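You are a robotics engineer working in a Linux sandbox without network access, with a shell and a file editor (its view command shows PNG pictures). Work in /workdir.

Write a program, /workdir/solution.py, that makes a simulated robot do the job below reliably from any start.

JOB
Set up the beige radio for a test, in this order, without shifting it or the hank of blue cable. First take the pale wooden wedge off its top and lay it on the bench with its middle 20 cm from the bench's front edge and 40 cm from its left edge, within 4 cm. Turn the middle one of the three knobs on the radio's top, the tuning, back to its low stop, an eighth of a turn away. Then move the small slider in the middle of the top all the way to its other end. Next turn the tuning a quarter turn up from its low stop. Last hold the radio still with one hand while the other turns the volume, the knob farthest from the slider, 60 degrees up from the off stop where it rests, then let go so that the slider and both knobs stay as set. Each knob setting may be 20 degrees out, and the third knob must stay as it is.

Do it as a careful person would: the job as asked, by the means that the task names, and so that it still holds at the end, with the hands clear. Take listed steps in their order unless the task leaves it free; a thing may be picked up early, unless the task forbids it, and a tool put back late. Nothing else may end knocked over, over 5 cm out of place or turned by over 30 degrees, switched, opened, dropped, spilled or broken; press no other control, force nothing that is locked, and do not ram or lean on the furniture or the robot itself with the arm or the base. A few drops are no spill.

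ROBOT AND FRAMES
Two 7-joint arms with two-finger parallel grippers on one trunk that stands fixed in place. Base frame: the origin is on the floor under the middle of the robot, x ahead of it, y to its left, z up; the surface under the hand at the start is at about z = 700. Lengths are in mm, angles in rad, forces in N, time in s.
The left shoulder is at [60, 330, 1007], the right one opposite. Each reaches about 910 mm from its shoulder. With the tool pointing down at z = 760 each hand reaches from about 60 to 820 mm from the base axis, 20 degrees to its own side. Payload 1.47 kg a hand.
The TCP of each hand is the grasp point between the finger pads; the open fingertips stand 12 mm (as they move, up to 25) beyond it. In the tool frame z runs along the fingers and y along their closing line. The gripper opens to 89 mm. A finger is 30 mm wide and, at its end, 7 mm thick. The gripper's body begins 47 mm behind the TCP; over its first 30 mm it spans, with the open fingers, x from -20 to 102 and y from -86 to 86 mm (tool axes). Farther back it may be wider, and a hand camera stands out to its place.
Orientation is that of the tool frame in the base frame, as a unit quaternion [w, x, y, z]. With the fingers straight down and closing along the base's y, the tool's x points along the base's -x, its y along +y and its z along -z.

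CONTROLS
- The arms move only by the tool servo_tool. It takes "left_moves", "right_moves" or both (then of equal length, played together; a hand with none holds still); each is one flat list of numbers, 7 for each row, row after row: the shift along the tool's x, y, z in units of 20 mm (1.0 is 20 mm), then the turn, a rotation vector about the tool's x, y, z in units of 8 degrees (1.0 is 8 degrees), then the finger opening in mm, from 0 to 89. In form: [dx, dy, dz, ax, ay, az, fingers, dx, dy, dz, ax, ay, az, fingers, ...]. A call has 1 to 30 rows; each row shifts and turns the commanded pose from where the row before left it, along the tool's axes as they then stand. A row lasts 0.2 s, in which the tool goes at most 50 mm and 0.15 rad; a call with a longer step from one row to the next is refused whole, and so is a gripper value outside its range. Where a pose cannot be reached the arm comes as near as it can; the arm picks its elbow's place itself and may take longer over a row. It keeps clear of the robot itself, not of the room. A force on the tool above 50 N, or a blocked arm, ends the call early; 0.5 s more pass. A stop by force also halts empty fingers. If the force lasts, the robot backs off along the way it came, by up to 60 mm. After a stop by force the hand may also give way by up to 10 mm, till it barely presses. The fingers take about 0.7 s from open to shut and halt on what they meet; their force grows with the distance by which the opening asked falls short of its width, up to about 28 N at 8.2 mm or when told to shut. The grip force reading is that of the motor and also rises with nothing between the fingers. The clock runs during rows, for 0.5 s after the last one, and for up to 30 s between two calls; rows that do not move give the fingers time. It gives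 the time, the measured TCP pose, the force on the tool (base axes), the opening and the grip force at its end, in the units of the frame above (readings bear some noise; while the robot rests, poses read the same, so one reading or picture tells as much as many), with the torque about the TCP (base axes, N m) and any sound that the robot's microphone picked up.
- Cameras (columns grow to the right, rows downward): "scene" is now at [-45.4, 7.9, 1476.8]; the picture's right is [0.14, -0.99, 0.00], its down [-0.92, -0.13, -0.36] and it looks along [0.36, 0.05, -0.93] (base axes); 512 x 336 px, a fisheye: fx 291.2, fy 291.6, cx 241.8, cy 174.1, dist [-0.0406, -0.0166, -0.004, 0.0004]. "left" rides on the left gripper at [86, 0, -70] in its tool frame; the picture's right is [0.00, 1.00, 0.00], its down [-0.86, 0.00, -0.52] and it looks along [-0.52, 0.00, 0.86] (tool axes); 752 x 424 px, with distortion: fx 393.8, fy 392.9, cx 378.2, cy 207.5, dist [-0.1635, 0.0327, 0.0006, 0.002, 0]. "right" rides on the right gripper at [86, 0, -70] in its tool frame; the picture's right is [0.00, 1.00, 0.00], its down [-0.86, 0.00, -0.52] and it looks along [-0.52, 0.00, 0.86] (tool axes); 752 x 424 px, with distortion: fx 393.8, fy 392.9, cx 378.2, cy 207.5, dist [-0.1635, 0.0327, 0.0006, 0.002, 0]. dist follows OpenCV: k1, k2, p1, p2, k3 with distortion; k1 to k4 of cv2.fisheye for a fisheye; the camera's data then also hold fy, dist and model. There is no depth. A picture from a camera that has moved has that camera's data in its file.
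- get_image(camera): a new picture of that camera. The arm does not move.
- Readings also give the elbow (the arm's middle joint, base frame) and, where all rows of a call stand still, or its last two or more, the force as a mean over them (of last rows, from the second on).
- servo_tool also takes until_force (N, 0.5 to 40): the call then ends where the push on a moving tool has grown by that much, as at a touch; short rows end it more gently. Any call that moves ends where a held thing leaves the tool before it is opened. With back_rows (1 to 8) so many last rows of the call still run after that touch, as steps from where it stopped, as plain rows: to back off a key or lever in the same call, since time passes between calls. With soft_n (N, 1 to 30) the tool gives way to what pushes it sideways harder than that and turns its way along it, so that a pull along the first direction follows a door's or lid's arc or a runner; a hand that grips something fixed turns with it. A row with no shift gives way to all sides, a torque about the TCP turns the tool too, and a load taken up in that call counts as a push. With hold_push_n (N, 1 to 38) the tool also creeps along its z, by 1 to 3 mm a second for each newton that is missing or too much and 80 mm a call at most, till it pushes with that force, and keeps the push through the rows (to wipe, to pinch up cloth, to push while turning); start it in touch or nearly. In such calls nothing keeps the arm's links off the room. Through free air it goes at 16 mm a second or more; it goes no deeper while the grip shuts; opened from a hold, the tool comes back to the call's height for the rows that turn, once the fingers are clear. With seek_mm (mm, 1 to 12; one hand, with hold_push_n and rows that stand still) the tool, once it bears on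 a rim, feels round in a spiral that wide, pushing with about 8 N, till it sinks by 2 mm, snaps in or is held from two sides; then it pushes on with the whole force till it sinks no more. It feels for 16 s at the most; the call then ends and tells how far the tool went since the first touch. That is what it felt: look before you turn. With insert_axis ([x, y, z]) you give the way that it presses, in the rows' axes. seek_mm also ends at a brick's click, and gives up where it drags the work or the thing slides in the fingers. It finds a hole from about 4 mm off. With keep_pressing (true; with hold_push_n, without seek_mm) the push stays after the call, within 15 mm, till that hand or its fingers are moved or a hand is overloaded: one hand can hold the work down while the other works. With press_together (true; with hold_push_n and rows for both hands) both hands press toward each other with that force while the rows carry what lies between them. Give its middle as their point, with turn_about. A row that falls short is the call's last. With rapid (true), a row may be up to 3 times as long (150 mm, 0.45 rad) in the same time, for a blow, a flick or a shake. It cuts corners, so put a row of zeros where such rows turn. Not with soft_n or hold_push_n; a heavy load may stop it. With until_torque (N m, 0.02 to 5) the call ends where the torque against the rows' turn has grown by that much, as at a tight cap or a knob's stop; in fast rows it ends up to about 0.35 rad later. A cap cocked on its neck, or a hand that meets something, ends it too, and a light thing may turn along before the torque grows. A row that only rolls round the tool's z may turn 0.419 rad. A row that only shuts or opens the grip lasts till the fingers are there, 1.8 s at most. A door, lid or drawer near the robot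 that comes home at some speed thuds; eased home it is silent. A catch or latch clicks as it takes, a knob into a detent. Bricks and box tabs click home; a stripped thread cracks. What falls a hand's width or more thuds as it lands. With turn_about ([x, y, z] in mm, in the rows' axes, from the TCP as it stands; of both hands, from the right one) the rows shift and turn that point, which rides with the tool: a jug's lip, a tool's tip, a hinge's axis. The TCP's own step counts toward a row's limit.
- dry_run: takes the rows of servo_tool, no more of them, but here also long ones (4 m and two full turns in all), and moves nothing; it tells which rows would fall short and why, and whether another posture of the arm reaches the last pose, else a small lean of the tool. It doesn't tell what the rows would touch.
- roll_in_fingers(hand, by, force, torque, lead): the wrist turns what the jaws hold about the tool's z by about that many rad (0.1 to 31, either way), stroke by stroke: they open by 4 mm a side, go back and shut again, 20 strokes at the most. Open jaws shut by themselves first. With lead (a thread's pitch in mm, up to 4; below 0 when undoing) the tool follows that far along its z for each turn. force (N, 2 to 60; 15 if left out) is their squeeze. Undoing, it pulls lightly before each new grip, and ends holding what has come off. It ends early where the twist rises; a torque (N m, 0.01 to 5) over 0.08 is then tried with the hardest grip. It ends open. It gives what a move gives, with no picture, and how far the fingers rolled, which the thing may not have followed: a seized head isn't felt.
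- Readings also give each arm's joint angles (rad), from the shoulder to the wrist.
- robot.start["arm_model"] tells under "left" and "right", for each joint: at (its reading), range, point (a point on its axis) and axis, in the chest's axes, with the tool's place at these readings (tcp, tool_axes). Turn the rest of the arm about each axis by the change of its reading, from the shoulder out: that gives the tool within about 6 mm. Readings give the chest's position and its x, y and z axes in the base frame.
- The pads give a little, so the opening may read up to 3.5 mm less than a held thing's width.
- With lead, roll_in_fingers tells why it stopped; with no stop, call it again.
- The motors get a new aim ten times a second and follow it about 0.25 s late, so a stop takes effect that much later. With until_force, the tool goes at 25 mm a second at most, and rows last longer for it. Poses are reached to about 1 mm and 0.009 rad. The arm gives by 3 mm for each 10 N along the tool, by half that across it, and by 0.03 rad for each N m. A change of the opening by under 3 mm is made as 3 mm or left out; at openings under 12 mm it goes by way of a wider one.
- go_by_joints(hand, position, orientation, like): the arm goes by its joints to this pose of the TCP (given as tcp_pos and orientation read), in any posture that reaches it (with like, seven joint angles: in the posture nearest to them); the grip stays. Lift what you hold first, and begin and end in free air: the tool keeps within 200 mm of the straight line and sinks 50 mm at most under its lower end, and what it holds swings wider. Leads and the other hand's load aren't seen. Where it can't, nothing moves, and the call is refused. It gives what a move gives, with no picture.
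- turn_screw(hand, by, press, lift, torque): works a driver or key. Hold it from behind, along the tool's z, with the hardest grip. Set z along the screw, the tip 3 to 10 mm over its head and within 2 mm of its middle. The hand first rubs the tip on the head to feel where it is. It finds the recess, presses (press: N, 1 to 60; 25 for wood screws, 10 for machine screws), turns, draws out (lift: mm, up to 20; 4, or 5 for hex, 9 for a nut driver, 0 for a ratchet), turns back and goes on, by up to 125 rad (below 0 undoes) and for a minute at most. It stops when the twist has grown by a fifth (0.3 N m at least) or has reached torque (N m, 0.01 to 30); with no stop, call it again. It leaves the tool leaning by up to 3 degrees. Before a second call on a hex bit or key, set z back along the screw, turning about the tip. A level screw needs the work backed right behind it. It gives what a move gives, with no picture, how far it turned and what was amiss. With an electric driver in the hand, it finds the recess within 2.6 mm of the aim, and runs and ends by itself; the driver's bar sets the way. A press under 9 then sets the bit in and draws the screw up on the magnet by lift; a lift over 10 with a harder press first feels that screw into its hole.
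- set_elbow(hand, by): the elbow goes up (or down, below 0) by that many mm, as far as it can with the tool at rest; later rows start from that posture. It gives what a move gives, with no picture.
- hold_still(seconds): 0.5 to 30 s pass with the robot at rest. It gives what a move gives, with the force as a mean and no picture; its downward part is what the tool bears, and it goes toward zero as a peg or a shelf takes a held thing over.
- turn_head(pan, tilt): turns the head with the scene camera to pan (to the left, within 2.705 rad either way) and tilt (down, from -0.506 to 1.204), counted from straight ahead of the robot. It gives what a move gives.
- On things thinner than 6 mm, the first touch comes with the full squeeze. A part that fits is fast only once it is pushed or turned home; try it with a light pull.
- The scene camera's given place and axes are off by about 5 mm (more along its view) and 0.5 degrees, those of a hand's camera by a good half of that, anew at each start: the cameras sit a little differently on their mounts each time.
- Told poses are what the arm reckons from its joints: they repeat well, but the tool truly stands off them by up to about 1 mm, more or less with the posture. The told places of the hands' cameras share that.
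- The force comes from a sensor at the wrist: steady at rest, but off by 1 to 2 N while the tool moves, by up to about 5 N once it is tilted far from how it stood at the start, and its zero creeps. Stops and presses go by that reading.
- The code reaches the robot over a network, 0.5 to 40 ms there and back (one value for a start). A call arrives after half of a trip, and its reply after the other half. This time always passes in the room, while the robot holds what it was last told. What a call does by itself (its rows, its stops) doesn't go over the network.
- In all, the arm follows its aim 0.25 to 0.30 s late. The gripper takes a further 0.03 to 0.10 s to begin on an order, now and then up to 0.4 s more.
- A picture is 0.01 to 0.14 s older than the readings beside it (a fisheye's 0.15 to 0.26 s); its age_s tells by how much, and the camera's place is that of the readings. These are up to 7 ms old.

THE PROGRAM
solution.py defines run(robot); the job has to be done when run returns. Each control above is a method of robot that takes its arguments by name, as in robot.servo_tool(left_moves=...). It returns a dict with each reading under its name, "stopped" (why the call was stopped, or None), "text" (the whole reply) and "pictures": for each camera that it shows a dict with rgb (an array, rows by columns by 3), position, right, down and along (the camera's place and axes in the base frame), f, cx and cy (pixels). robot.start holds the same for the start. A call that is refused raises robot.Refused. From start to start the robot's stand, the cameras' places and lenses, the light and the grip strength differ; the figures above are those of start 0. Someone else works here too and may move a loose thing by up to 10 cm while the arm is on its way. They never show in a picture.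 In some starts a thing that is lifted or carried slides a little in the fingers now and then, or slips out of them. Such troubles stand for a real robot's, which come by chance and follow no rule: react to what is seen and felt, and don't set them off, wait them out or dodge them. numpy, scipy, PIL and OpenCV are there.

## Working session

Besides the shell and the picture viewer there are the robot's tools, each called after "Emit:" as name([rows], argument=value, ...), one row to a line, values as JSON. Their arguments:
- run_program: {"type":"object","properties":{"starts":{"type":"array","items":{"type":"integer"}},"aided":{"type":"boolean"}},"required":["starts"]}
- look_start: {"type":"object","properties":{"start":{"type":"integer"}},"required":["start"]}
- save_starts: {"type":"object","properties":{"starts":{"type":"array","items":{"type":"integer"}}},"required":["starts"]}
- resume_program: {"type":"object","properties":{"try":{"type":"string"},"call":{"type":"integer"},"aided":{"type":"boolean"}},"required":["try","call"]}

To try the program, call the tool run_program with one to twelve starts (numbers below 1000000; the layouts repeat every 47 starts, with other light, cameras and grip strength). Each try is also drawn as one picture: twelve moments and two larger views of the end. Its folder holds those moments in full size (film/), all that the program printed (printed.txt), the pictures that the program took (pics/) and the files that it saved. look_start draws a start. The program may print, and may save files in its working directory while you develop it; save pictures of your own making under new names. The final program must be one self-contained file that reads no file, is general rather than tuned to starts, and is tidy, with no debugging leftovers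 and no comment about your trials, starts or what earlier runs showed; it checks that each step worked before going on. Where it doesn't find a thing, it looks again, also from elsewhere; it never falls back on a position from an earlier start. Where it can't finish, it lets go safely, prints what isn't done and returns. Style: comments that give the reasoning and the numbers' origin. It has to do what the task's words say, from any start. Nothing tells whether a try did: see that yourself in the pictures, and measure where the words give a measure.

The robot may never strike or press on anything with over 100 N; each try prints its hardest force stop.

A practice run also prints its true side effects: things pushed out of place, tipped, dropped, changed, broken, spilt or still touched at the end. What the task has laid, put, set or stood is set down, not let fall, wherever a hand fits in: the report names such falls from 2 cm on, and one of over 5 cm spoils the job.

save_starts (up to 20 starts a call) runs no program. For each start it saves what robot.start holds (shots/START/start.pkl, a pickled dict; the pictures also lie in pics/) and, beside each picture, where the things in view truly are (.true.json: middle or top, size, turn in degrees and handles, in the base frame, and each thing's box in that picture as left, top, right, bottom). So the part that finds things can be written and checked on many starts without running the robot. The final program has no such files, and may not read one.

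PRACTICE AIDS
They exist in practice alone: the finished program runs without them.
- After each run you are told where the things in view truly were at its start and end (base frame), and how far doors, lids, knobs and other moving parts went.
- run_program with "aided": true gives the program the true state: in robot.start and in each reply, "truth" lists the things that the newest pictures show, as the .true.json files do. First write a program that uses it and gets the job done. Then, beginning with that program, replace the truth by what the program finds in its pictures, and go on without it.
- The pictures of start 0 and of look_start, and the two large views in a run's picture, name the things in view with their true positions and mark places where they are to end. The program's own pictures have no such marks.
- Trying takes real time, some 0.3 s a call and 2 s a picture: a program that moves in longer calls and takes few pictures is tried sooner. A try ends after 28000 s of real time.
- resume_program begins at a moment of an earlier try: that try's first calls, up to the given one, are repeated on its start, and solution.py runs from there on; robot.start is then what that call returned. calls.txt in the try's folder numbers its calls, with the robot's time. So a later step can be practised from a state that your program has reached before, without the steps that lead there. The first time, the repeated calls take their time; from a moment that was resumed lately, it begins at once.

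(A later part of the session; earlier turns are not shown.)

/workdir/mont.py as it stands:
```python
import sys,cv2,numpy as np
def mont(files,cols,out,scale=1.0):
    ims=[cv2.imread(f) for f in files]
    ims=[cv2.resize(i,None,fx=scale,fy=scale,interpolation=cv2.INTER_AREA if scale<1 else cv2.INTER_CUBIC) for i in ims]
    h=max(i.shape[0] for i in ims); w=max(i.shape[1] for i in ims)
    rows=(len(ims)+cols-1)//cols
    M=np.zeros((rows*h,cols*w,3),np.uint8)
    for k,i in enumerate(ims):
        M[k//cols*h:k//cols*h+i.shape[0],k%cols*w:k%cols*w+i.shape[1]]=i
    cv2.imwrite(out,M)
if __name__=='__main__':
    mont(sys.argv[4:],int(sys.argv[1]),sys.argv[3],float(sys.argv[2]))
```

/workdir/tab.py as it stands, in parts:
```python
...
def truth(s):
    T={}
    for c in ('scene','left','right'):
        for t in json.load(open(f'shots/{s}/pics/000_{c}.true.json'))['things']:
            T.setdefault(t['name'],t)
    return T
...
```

View /workdir/v/a.png

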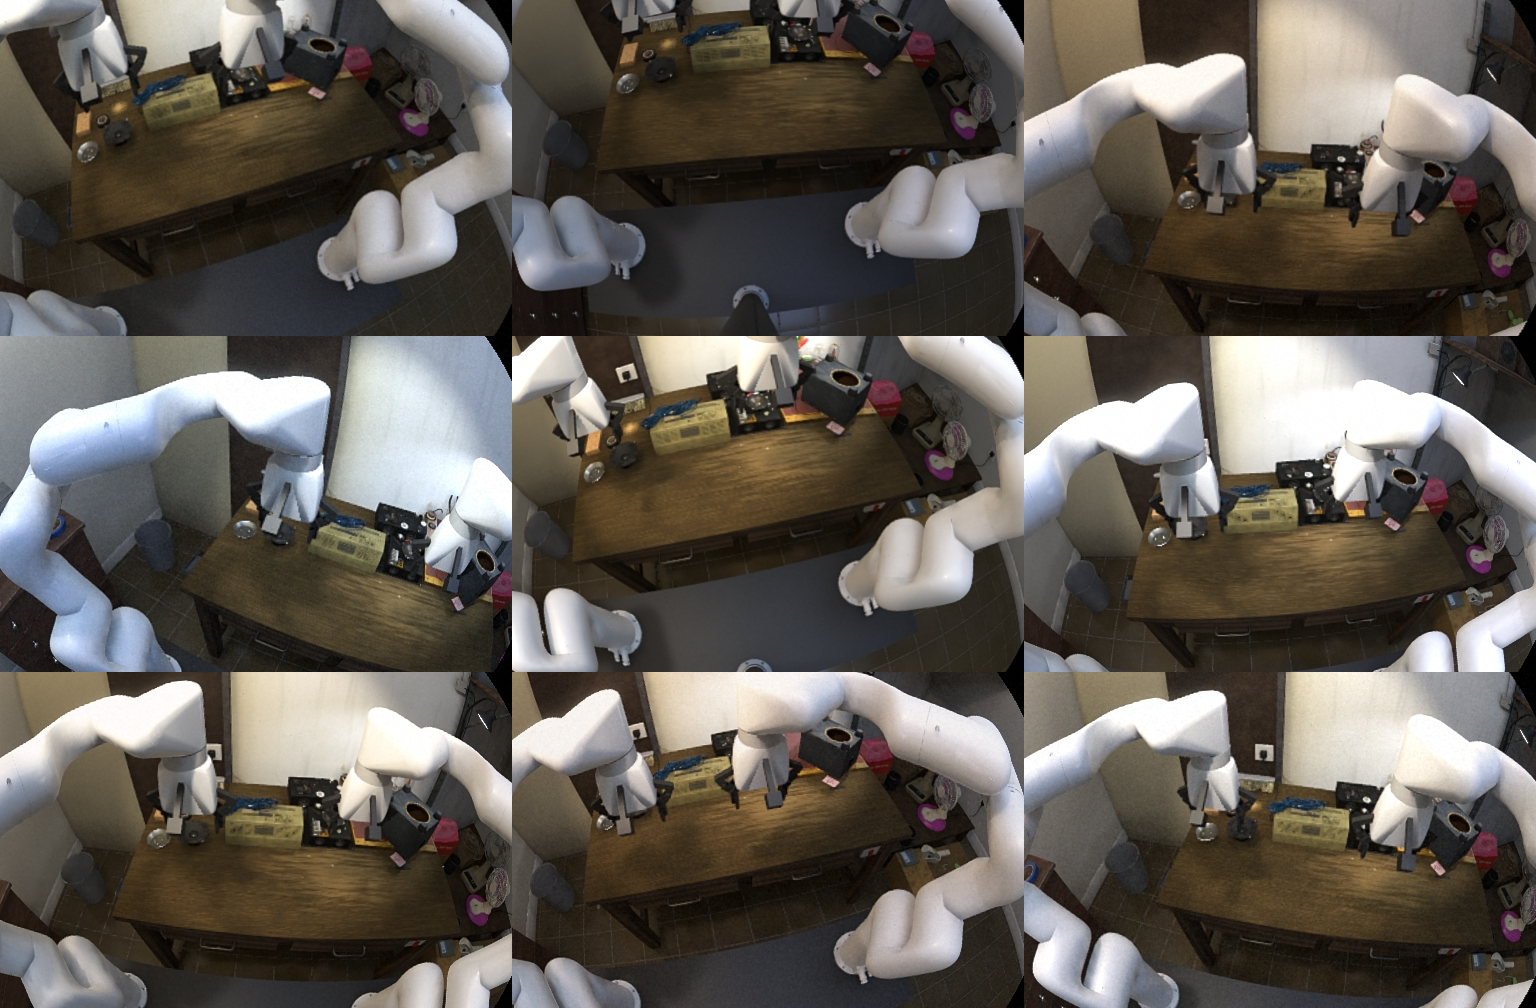

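View /workdir/v/b.png

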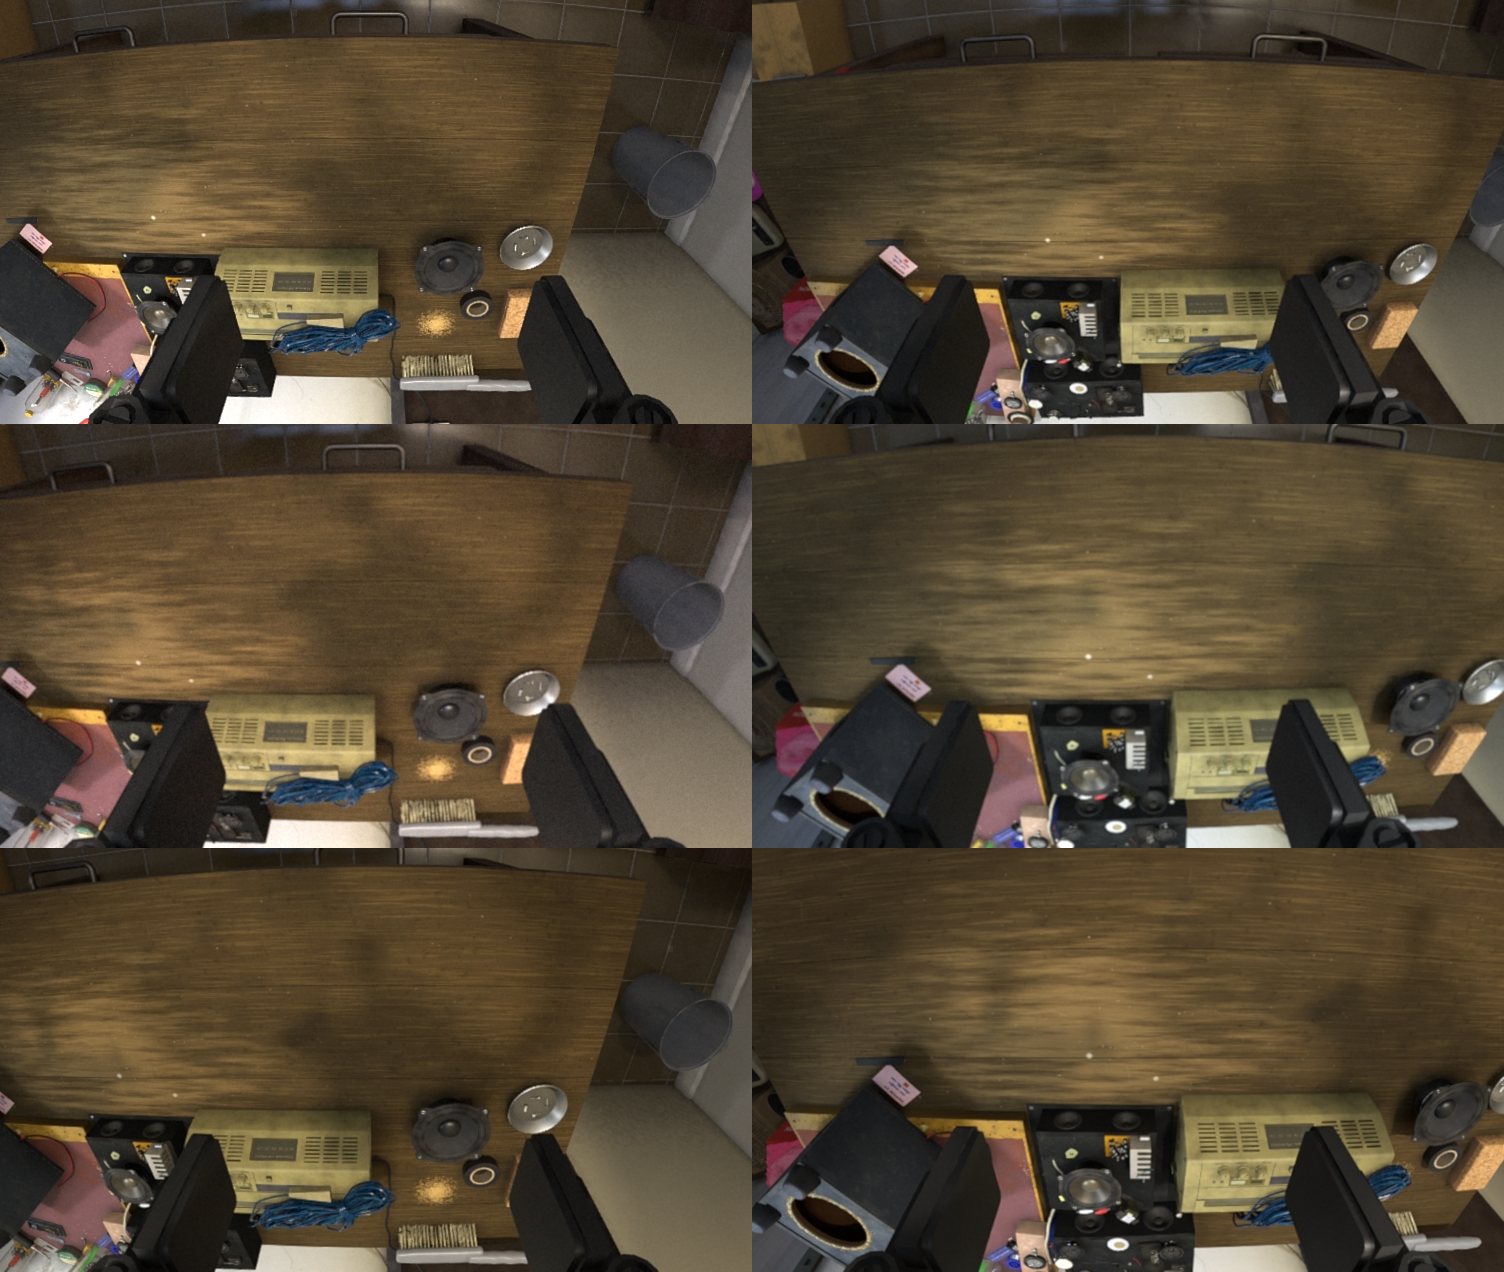

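```bash
cd /workdir; python3 -c "
import cv2,numpy as np
a=cv2.imread('shots/1/pics/000_left.png')[235:375,190:420]
b=cv2.imread('shots/7/pics/000_right.png')[235:385,410:660]
a=cv2.resize(a,None,fx=5,fy=5,interpolation=cv2.INTER_CUBIC);b=cv2.resize(b,None,fx=4.6,fy=4.6,interpolation=cv2.INTER_CUBIC)
cv2.imwrite('v/a.png',np.vstack([a,b]))
"; cat shots/7/pics/000_right.true.json; echo; cat shots/4/pics/000_*.true.json | grep -o '{"name": "radio tone knob[^}]*}'
```

```text
{"time_s": 0.0, "things": [{"name": "pale wooden wedge", "centre": [716.0, 50.0, 806.0], "size": [58.0, 23.0, 12.0], "yaw": -90.0, "tilt": 0, "foot_top_z": [800.0, 812.0]}, {"name": "repair bench top", "top": [665.0, -152.0, 700.0], "size": [1240.0, 710.0], "yaw": -90.0}, {"name": "radio tuning knob", "centre": [691.0, -67.0, 806.0], "handles": [[691.0, -67.0, 808.0]], "moves": "turns", "axis": [0.0, 0.0, -1.0], "pivot": [691.0, -67.0, 800.0], "now": 45.0, "shut_open": [0.0, 270.0], "box": [484, 317, 497, 332]}, {"name": "radio mode slider", "centre": [690.0, -5.0, 803.0], "moves": "slides", "axis": [0.0, -1.0, 0.0], "now": 0.0, "shut_open": [0.0, 12.0]}, {"name": "portable radio", "centre": [715.0, -5.0, 756.0], "size": [277.0, 131.0, 113.0], "yaw": -90.0, "tilt": 0, "foot_top_z": [700.0, 813.0], "box": [418, 244, 645, 370]}, {"name": "radio volume knob", "centre": [691.0, -90.0, 806.0], "handles": [[691.0, -90.0, 808.0]], "moves": "turns", "axis": [0.0, 0.0, -1.0], "pivot": [691.0, -90.0, 800.0], "now": 0.0, "shut_open": [0.0, 270.0], "box": [465, 317, 478, 332]}, {"name": "radio tone knob", "centre": [691.0, -44.0, 806.0], "handles": [[691.0, -44.0, 808.0]], "moves": "turns", "axis": [0.0, 0.0, -1.0], "pivot": [691.0, -44.0, 800.0], "now": 0.0, "shut_open": [0.0, 270.0], "box": [502, 316, 516, 331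]}, {"name": "amplifier board", "centre": [706.0, -203.0, 766.0], "size": [66.0, 53.0, 32.0], "yaw": -90.0, "tilt": 0, "foot_top_z": [750.0, 782.0], "box": [353, 286, 402, 330]}, {"name": "terminal tag", "centre": [714.0, -282.0, 751.0], "size": [19.0, 14.0, 1.0], "yaw": -40.0, "tilt": 0, "foot_top_z": [750.0, 751.0], "box": [314, 301, 326, 310]}, {"name": "three-inch woofer", "centre": [749.0, -256.0, 767.0], "size": [83.0, 83.0, 34.0], "yaw": -78.0, "tilt": 0, "foot_top_z": [750.0, 784.0], "box": [304, 312, 370, 362]}]}
{"name": "radio tone knob", "centre": [741.0, -44.0, 806.0], "handles": [[741.0, -44.0, 808.0]], "moves": "turns", "axis": [0.0, 0.0, -1.0], "pivot": [741.0, -44.0, 800.0], "now": 0.0, "shut_open": [0.0, 270.0], "box": [251, 330, 262, 342]}
{"name": "radio tone knob", "centre": [741.0, -44.0, 806.0], "handles": [[741.0, -44.0, 808.0]], "moves": "turns", "axis": [0.0, 0.0, -1.0], "pivot": [741.0, -44.0, 800.0], "now": 0.0, "shut_open": [0.0, 270.0], "box": [487, 332, 500, 346]}
{"name": "radio tone knob", "centre": [741.0, -44.0, 806.0], "handles": [[741.0, -44.0, 808.0]], "moves": "turns", "axis": [0.0, 0.0, -1.0], "pivot": [741.0, -44.0, 800.0], "now": 0.0, "shut_open": [0.0, 270.0]}
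```

View /workdir/v/a.png

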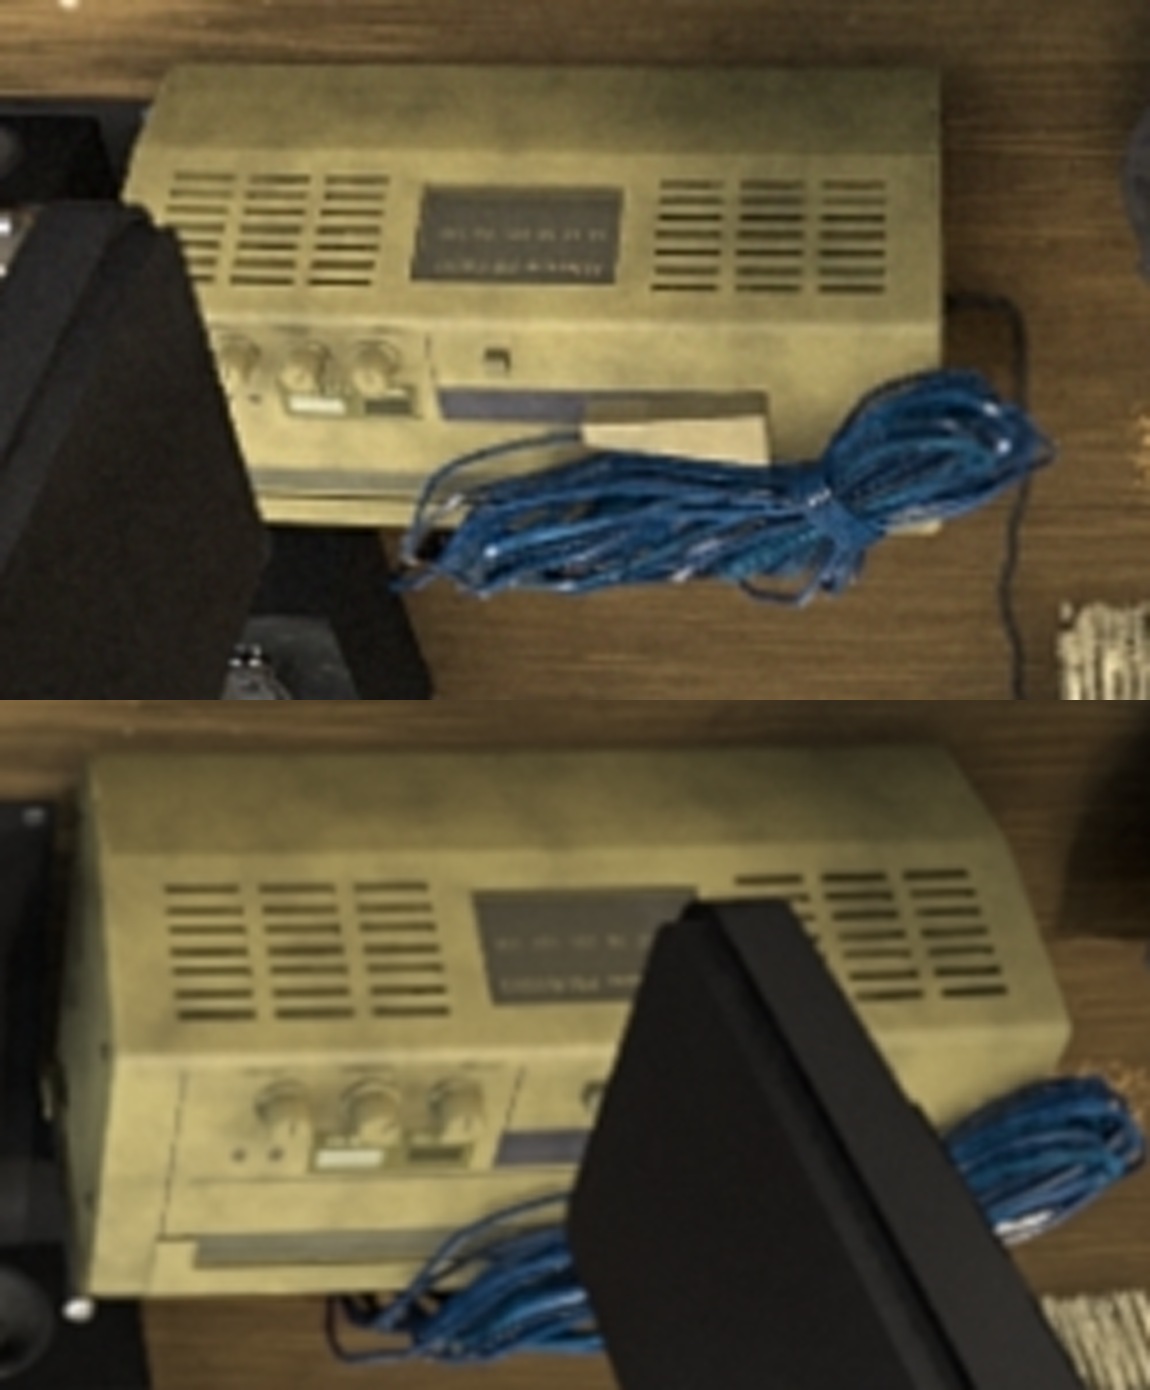

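```bash
cd /workdir; cat > lib.py <<'EOF'
import numpy as np, cv2, pickle
from scipy.spatial.transform import Rotation as Rot
def q2R(q): return Rot.from_quat([q[1],q[2],q[3],q[0]]).as_matrix()
def R2q(R):
    x,y,z,w=Rot.from_matrix(R).as_quat(); return [w,x,y,z]
def rv(v): return Rot.from_rotvec(np.asarray(v,float)).as_matrix()
DOWN=np.diag([-1.,1,-1])
def orient(roll,lean=0,azim=0):
    """roll: about vertical (deg, ccw from above), lean toward azim (deg)"""
    a=np.radians(azim)
    return rv(np.radians(lean)*np.array([np.sin(a),-np.cos(a),0]))@rv([0,0,np.radians(roll)])@DOWN
class Bot:
    def __init__(s,robot):
        s.r=robot; s.last=robot.start
        s.gap={h:89. for h in('left','right')}
        s.truth={}
        s.upd(robot.start)
    def upd(s,o):
        s.last=o
        for t in o.get('truth',[]) or []: s.truth[t['name']]=t
        return o
    def pose(s,h): return np.array(s.last[h+'_tcp_pos'],float),q2R(s.last[h+'_orientation'])
    def rows(s,p0,R0,p1,R1,gap,step=40,astep=0.13):
        d=Rot.from_matrix(R0.T@R1).as_rotvec()
        n=max(1,int(np.ceil(max(np.linalg.norm(p1-p0)/step,np.linalg.norm(d)/astep))))
        out=[];R=R0
        for i in range(n):
            out.append(list(R.T@(p1-p0)/n/20)+list(np.degrees(d)/n/8)+[gap])
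            R=R@rv(d/n)
        return out
    def go(s,h,p,R=None,gap=None,step=40,astep=0.13,**kw):
        p0,R0=s.pose(h)
        if R is None: R=R0
        if gap is not None: s.gap[h]=gap
        rows=s.rows(p0,R0,np.array(p,float),R,s.gap[h],step,astep)
        for i in range(0,len(rows),30):
            o=s.upd(s.r.servo_tool(**{h+'_moves':[float(x) for r in rows[i:i+30] for x in r]},**kw))
            if o['stopped']: break
        p1,R1=s.pose(h)
        print(f"go {h} t={o['clock']} want {np.round(p,1)} got {p1} ang {np.degrees(Rot.from_matrix(R.T@R1).magnitude()):.2f} F {o[h+'_force']} T {o[h+'_wrist_torque']} gap {o[h+'_finger_gap']} stop {o['stopped']} q {o[h+'_joint angles']}")
        return o
    def pic(s,c,name):
        o=s.r.get_image(camera=c)
        pickle.dump(o,open(name+'.pkl','wb'))
        return o['pictures'][c]
EOF
cat > kin.py <<'EOF'
import numpy as np,pickle
from lib import *
from scipy.optimize import least_squares
M=pickle.load(open('shots/0/start.pkl','rb'))['arm_model']
def fk(h,q):
    m=M[h];R=np.eye(3);t=np.zeros(3)
    for a,p,qq,q0 in zip(m['axis'],m['point'],q,m['at']):
        a=np.array(a)/np.linalg.norm(a);Ri=rv(a*(qq-q0));p=np.array(p)
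        t=R@(p-Ri@p)+t;R=R@Ri
    return R@np.array(m['tcp'])+t+[0,0,1007],R@np.array(m['tool_axes']).T
def ik(h,p,R,q0=None):
    m=M[h];lo,hi=np.array(m['range']).T
    q0=np.array(m['at'] if q0 is None else q0)
    def f(q):
        pp,RR=fk(h,q); return np.r_[pp-p,200*Rot.from_matrix(R.T@RR).as_rotvec(),0.05*(q-q0)]
    r=least_squares(f,q0,bounds=(lo,hi)); return r.x,np.linalg.norm(r.fun[:6])
def wrist(h,p,R):
    """distance shoulder - wrist point, best case"""
    S=np.array([60,330 if h=='left' else -330,1007.]);z=R[:,2]
    c=p-246.8*z; d=c-S; ax=d@z; rad=np.linalg.norm(d-ax*z)
    return np.hypot(ax,rad-76)
if __name__=='__main__':
    np.set_printoptions(precision=2,suppress=True)
    for h,p in [('right',[791,-67,813]),('right',[791,-90,813]),('right',[790,-5,813]),('left',[816,50,813]),('right',[691,-17,813]),('right',[741,-67,813]),('right',[741,-117,813]),('left',[790,110,813])]:
        p=np.array(p,float);S=np.array([60,330 if h=='left' else -330]);az=np.degrees(np.arctan2(*(p[:2]-S)[::-1]))
        print(h,p,round(az),[(l,round(wrist(h,p,orient(0,l,az)))) for l in (0,5,10,15,20,25,30,40)])
    for l in (10,15,20,25):
      for roll in (0,90,-90):
        print(l,roll,ik('right',np.array([791,-67,813.]),orient(roll,l,20)))
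EOF
python3 kin.py
```

```text
right [791. -67. 813.] 20 [(0, 703), (5, 681), (10, 660), (15, 640), (20, 621), (25, 604), (30, 588), (40, 563)]
right [791. -90. 813.] 18 [(0, 695), (5, 674), (10, 653), (15, 633), (20, 614), (25, 596), (30, 580), (40, 555)]
right [790.  -5. 813.] 24 [(0, 725), (5, 703), (10, 682), (15, 662), (20, 643), (25, 626), (30, 610), (40, 585)]
left [816.  50. 813.] -20 [(0, 732), (5, 710), (10, 689), (15, 669), (20, 650), (25, 633), (30, 617), (40, 592)]
right [691. -17. 813.] 26 [(0, 631), (5, 609), (10, 588), (15, 568), (20, 549), (25, 531), (30, 515), (40, 490)]
right [741. -67. 813.] 21 [(0, 656), (5, 634), (10, 613), (15, 593), (20, 574), (25, 557), (30, 541), (40, 516)]
right [ 741. -117.  813.] 17 [(0, 640), (5, 618), (10, 597), (15, 577), (20, 558), (25, 540), (30, 525), (40, 500)]
left [790. 110. 813.] -17 [(0, 688), (5, 667), (10, 646), (15, 626), (20, 607), (25, 589), (30, 574), (40, 548)]
10 0 (array([ 0.35,  1.34, -0.  ,  0.4 ,  0.  ,  1.2 , -2.8 ]), np.float64(7.35513449447018))
10 90 (array([ 2.99, -1.02, -2.42,  1.45, -1.57,  0.57, -3.05]), np.float64(118.9414618741291))
10 -90 (array([ 0.35,  1.34, -0.  ,  0.4 ,  0.  ,  1.2 , -1.23]), np.float64(7.327364496261336))
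15 0 (array([ 0.39,  1.18, -0.12,  0.73,  0.13,  0.98, -2.84]), np.float64(0.00011704986537171429))
15 90 (array([ 3.03, -0.99, -2.52,  1.45, -1.57,  0.47, -3.05]), np.float64(104.36622260927561))
15 -90 (array([ 0.46,  1.19, -0.29,  0.72,  0.31,  0.99, -1.33]), np.float64(0.00013277005505868257))
20 0 (array([ 0.41,  1.06, -0.12,  0.99,  0.14,  0.75, -2.86]), np.float64(4.477099294030372e-05))
20 90 (array([ 3.05, -0.98, -2.57,  1.44, -1.58,  0.4 , -3.05]), np.float64(89.52614459777655))
20 -90 (array([ 0.52,  1.08, -0.34,  0.98,  0.39,  0.78, -1.39]), np.float64(5.398058844713841e-05))
25 0 (array([ 0.41,  0.99, -0.09,  1.15,  0.13,  0.57, -2.86]), np.float64(3.0816103155569865e-05))
25 90 (array([ 3.05, -0.98, -2.59,  1.43, -1.61,  0.35, -3.05]), np.float64(74.56608685124849))
25 -90 (array([ 0.56,  1.02, -0.35,  1.14,  0.46,  0.61, -1.46]), np.float64(3.412337401118786e-05))
```

```bash
cd /workdir; cat > mk.sh <<'EOF'
#!/bin/bash
cat lib.py $1 > solution.py
EOF
chmod +x mk.sh; cat > e1.py <<'EOF'
def run(robot):
    b=Bot(robot)
    k=np.array(b.truth['radio tuning knob']['centre']); w=np.array(b.truth['pale wooden wedge']['centre'])
    b.go('left',[400,330,1050],orient(0))
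    h='right'
    b.go(h,k+[-60,50,200],orient(0)); b.pic(h,'a')
    b.go(h,k+[-20,50,100],orient(0)); b.pic(h,'b')
    b.go(h,k+[0,0,40],orient(0,10,20)); b.pic(h,'c')
    b.go(h,k+[0,60,50],orient(0,10,20)); b.pic(h,'d')
    b.go(h,w+[-20,0,60],orient(0,10,20)); b.pic(h,'e')
    b.go(h,w+[-20,0,60],orient(-90,10,20)); b.pic(h,'f')
    b.go(h,k+[0,0,35],orient(-90,5,20),gap=24); b.pic(h,'g'); b.pic('left','g2'); b.pic('scene','g3')
    b.go(h,k+[-50,0,80],orient(0,20,20),gap=89)
    b.go(h,k+[-60,0,20],orient(0,45,10)); b.pic(h,'h')
    b.go(h,k+[-70,100,20],orient(0,45,10)); b.pic(h,'i')
    o=b.go(h,k+[-90,100,120],orient(0,25,10))
    print(o['text']); print(o.keys())
EOF
./mk.sh e1.py
```

```text
(no output)
```

Emit:
run_program(starts=[2], aided=true)

```text
start 2: the program ran to its end; ended at 22 s after 23 calls; force stops 0; side effects: none; picture: runs/003_start2/film.png
truly, at the start (base frame, mm): pale wooden wedge middle [716.0, 50.0, 806.0], turned -90.0 degrees; repair bench top top [665.0, -152.0, 700.0], turned -90.0 degrees; radio tuning knob middle [691.0, -67.0, 806.0], turned to 45.0 degrees (shut 0.0, open 270.0); radio mode slider middle [690.0, -5.0, 803.0], slid to 0.0 (shut 0.0, open 12.0); portable radio middle [715.0, -5.0, 756.0], turned -90.0 degrees; radio volume knob middle [691.0, -90.0, 806.0], turned to 0.0 degrees (shut 0.0, open 270.0)
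truly, at the end (base frame, mm): pale wooden wedge middle [716.0, 50.0, 806.0], turned -90.0 degrees; repair bench top top [665.0, -152.0, 700.0], turned -90.0 degrees; radio tuning knob middle [691.0, -67.0, 806.0], turned to 45.0 degrees (shut 0.0, open 270.0); radio mode slider middle [690.0, -5.0, 803.0], slid to 0.0 (shut 0.0, open 12.0); portable radio middle [715.0, -5.0, 756.0], turned -90.0 degrees; radio volume knob middle [691.0, -90.0, 806.0], turned to 0.0 degrees (shut 0.0, open 270.0); radio tone knob middle [691.0, -44.0, 806.0], turned to 0.0 degrees (shut 0.0, open 270.0); blue cable hank middle [783.0, 56.0, 762.0], turned -90.0 degrees; amplifier board middle [706.0, -203.0, 766.0], turned -90.0 degrees; new four-inch woofer middle [660.0, 250.0, 724.0], turned -90.0 degrees; three-inch woofer middle [749.0, -256.0, 767.0], turned -78.0 degrees; small transformer middle [818.0, -208.0, 763.0], turned -132.0 degrees; left bench drawer middle [475.0, 120.0, 597.0], slid to 0.0 (shut 0.0, open 280.0); small dusty driver middle [901.0, -139.0, 775.0], turned -130.0 degrees; terminal tag middle [714.0, -282.0, 751.0], turned -40.0 degrees; square speaker box middle [755.0, -247.0, 726.0], turned -90.0 degrees
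truly, parts that move: radio tuning knob turns from 0 (shut) to 270 (open) degrees: 45 at the start, 45 to 45 on the way, 45 at the end; radio mode slider slides from 0 (shut) to 12 (open) mm: 0 at the start, 0 to 0 on the way, 0 at the end; radio volume knob turns from 0 (shut) to 270 (open) degrees: 0 at the start, 0 to 0 on the way, 0 at the end; radio tone knob turns from 0 (shut) to 270 (open) degrees: 0 at the start, 0 to 0 on the way, 0 at the end; left bench drawer slides from 0 (shut) to 280 (open) mm: 0 at the start, 0 to 0 on the way, 0 at the end
] ang 0.30 F [-0.3, -0.2, -0.2] T [0.04, -0.04, 0.0] gap 88.8 stop None q [0.721, 1.018, -0.37, 0.883, 0.314, 1.11, -2.716]
go right t=13.5 want [696.  50. 866.] got [696.2  48.9 866. ] ang 0.47 F [-0.3, -0.1, 0.0] T [0.02, -0.04, 0.0] gap 88.8 stop None q [0.805, 1.068, -0.592, 0.853, 0.522, 1.168, -1.206]
go right t=14.8 want [691. -67. 841.] got [691.3 -66.4 840.2] ang 0.34 F [0.1, 0.2, 0.3] T [-0.03, 0.02, 0.0] gap 23.7 stop None q [0.785, 0.908, -0.627, 1.23, 0.553, 1.077, -1.447]
go right t=17.9 want [641. -67. 886.] got [641.1 -67.1 886.1] ang 0.32 F [0.2, 0.1, 0.1] T [-0.01, 0.04, -0.01] gap 88.4 stop None q [0.813, 0.468, -0.422, 1.824, 0.276, 0.557, -2.885]
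go right t=19.3 want [631. -67. 826.] got [631.4 -67.1 826.3] ang 0.33 F [0.5, -0.1, 0.4] T [0.0, 0.1, 0.0] gap 88.4 stop None q [0.981, 0.607, -0.504, 2.182, 0.166, -0.309, -2.662]
go right t=20.5 want [621.  33. 826.] got [621.3  33.4 825.3] ang 0.56 F [0.3, 0.5, 0.1] T [-0.03, 0.04, -0.05] gap 88.4 stop None q [1.302, 0.791, -0.696, 1.981, 0.311, -0.129, -2.534]
go right t=21.6 want [601.  33. 926.] got [601.2  31.9 926. ] ang 0.44 F [0.3, 0.3, 0.3] T [-0.05, 0.07, -0.02] gap 88.4 stop None q [1.23, 0.494, -0.686, 1.784, 0.202, 0.576, -2.62]
clock: 21.6
left_tcp_pos: [400.1, 329.4, 1049.7]
left_orientation: [0.0, 0.0, 1.0, 0.0]
left_force: [0.2, 0.2, 0.0]
left_wrist_torque: [-0.04, 0.03, 0.0]
left_finger_gap: 88.8
left_finger_force: 0.1
left_joint angles: [0.913, -0.654, -0.675, 2.234, -0.393, 1.456, -2.747]
left_elbow: [-3.0, 465.1, 1264.0]
right_tcp_pos: [601.2, 31.9, 926.0]
right_orientation: [0.211, 0.002, 0.977, 0.04]
right_force: [0.3, 0.3, 0.3]
right_wrist_torque: [-0.05, 0.07, -0.02]
right_finger_gap: 88.4
right_finger_force: 0.0
right_joint angles: [1.23, 0.494, -0.686, 1.784, 0.202, 0.576, -2.62]
right_elbow: [150.2, -176.9, 1246.0]
right joints allow a turn about the tool's z of: [6.109, -0.698]
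chest position: [-0.0, -0.0, 1007.0]
chest axes: [[1.0, 0.0, 0.0], [0.0, 1.0, 0.0], [0.0, 0.0, 1.0]]
head pan, tilt: [-0.093, 1.201]
dict_keys(['stopped', 'text', 'clock', 'left_tcp_pos', 'left_orientation', 'left_force', 'left_wrist_torque', 'left_finger_gap', 'left_finger_force', 'left_joint angles', 'left_elbow', 'right_tcp_pos', 'right_orientation', 'right_force', 'right_wrist_torque', 'right_finger_gap', 'right_finger_force', 'right_joint angles', 'right_elbow', "right joints allow a turn about the tool's z of", 'chest position', 'chest axes', 'head pan, tilt', 'truth', 'pictures'])
```

```bash
cd /workdir; ls -R runs/003_start2 | head -80; cat runs/003_start2/printed.txt | head -12; cat runs/003_start2/calls.txt | cut -c1-200
```

```text
runs/003_start2:
a.pkl
b.pkl
c.pkl
calls.txt
d.pkl
e.pkl
f.pkl
film
film.png
g.pkl
g2.pkl
g3.pkl
h.pkl
i.pkl
pics
printed.txt
solution.py

runs/003_start2/film:
00_0s.png
01_0s.png
02_6s.png
03_6s.png
04_13s.png
05_13s.png
06_15s.png
07_15s.png
08_20s.png
09_20s.png
10_22s.png
11_22s.png

runs/003_start2/pics:
000_left.json
000_left.png
000_right.json
000_right.png
000_scene.json
000_scene.png
003_right.json
003_right.png
006_right.json
006_right.png
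008_right.json
008_right.png
010_right.json
010_right.png
012_right.json
012_right.png
015_right.json
015_right.png
017_right.json
017_right.png
018_left.json
018_left.png
019_scene.json
019_scene.png
022_right.json
022_right.png
025_right.json
025_right.png
go left t=1.8 want [ 400  330 1050] got [ 399.7  329.4 1049.7] ang 0.28 F [0.3, -0.5, 0.2] T [0.06, 0.03, 0.0] gap 88.8 stop None q [0.913, -0.656, -0.677, 2.234, -0.391, 1.457, -2.749]
go right t=4.7 want [ 631.  -17. 1006.] got [ 631.2  -16.2 1006.8] ang 0.00 F [-0.1, -0.3, -0.1] T [0.06, -0.01, 0.0] gap 88.8 stop None q [0.702, 0.73, -0.391, 0.923, 0.257, 1.529, -2.747]
go right t=6.0 want [671. -17. 906.] got [670.8 -17.5 905.7] ang 0.20 F [-0.2, -0.1, -0.4] T [0.01, -0.04, 0.0] gap 88.8 stop None q [0.66, 0.913, -0.391, 0.904, 0.312, 1.375, -2.791]
go right t=7.4 want [691. -67. 846.] got [690.9 -67.5 846.5] ang 0.16 F [0.0, 0.2, -0.4] T [-0.02, 0.0, 0.01] gap 88.8 stop None q [0.705, 0.775, -0.431, 1.388, 0.372, 0.88, -2.946]
go right t=8.4 want [691.  -7. 856.] got [690.7  -5.7 857.2] ang 0.17 F [-0.1, 0.0, 0.1] T [0.01, -0.02, 0.0] gap 88.8 stop None q [0.733, 0.859, -0.403, 1.201, 0.339, 0.967, -2.827]
go right t=10.1 want [696.  50. 866.] got [696.1  50.1 864.1] ang 0.30 F [-0.3, -0.2, -0.2] T [0.04, -0.04, 0.0] gap 88.8 stop None q [0.721, 1.018, -0.37, 0.883, 0.314, 1.11, -2.716]
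go right t=13.5 want [696.  50. 866.] got [696.2  48.9 866. ] ang 0.47 F [-0.3, -0.1, 0.0] T [0.02, -0.04, 0.0] gap 88.8 stop None q [0.805, 1.068, -0.592, 0.853, 0.522, 1.168, -1.206]
go right t=14.8 want [691. -67. 841.] got [691.3 -66.4 840.2] ang 0.34 F [0.1, 0.2, 0.3] T [-0.03, 0.02, 0.0] gap 23.7 stop None q [0.785, 0.908, -0.627, 1.23, 0.553, 1.077, -1.447]
go right t=17.9 want [641. -67. 886.] got [641.1 -67.1 886.1] ang 0.32 F [0.2, 0.1, 0.1] T [-0.01, 0.04, -0.01] gap 88.4 stop None q [0.813, 0.468, -0.422, 1.824, 0.276, 0.557, -2.885]
go right t=19.3 want [631. -67. 826.] got [631.4 -67.1 826.3] ang 0.33 F [0.5, -0.1, 0.4] T [0.0, 0.1, 0.0] gap 88.4 stop None q [0.981, 0.607, -0.504, 2.182, 0.166, -0.309, -2.662]
go right t=20.5 want [621.  33. 826.] got [621.3  33.4 825.3] ang 0.56 F [0.3, 0.5, 0.1] T [-0.03, 0.04, -0.05] gap 88.4 stop None q [1.302, 0.791, -0.696, 1.981, 0.311, -0.129, -2.534]
go right t=21.6 want [601.  33. 926.] got [601.2  31.9 926. ] ang 0.44 F [0.3, 0.3, 0.3] T [-0.05, 0.07, -0.02] gap 88.4 stop None q [1.23, 0.494, -0.686, 1.784, 0.202, 0.576, -2.62]
1 1.8 s servo_tool
2 4.7 s servo_tool
3 4.7 s get_image
4 6.0 s servo_tool
5 6.0 s get_image
6 7.4 s servo_tool
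7 7.4 s get_image
8 8.4 s servo_tool
9 8.4 s get_image
10 10.1 s servo_tool
11 10.1 s get_image
12 13.5 s servo_tool
13 13.5 s get_image
14 14.8 s servo_tool
15 14.8 s get_image
16 14.8 s get_image
17 14.8 s get_image
18 17.9 s servo_tool
19 19.3 s servo_tool
20 19.3 s get_image
21 20.5 s servo_tool
22 20.5 s get_image
23 21.6 s servo_tool
```

View /workdir/runs/003_start2/film.png

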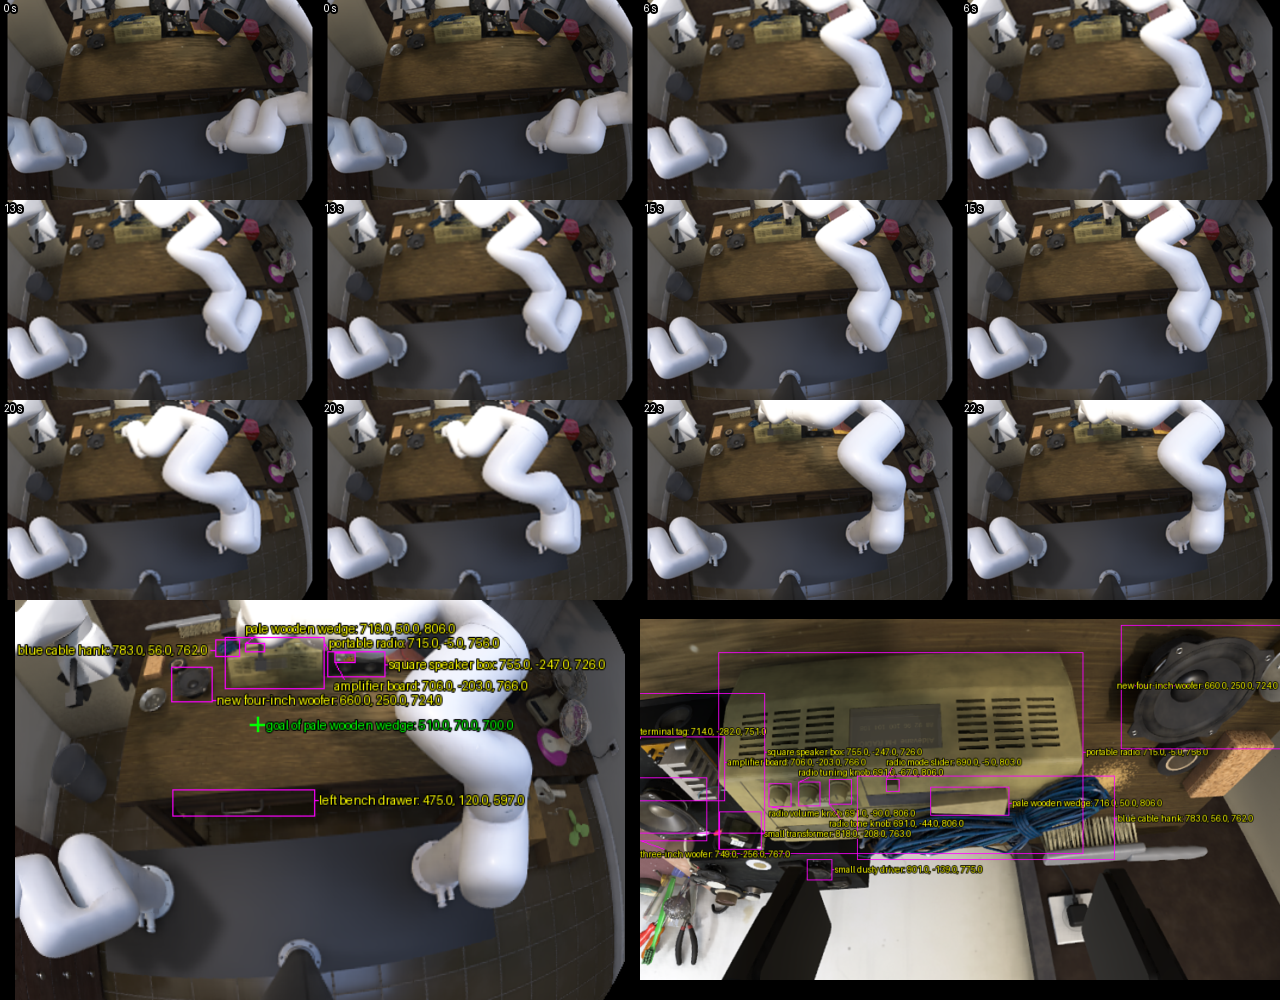

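```bash
cd /workdir; P=runs/003_start2/pics; python3 mont.py 2 1 v/a.png $P/003_right.png $P/006_right.png $P/008_right.png $P/010_right.png $P/012_right.png $P/015_right.png;  python3 mont.py 2 1 v/b.png $P/017_right.png $P/018_left.png $P/022_right.png $P/025_right.png
```

```text
(no output)
```

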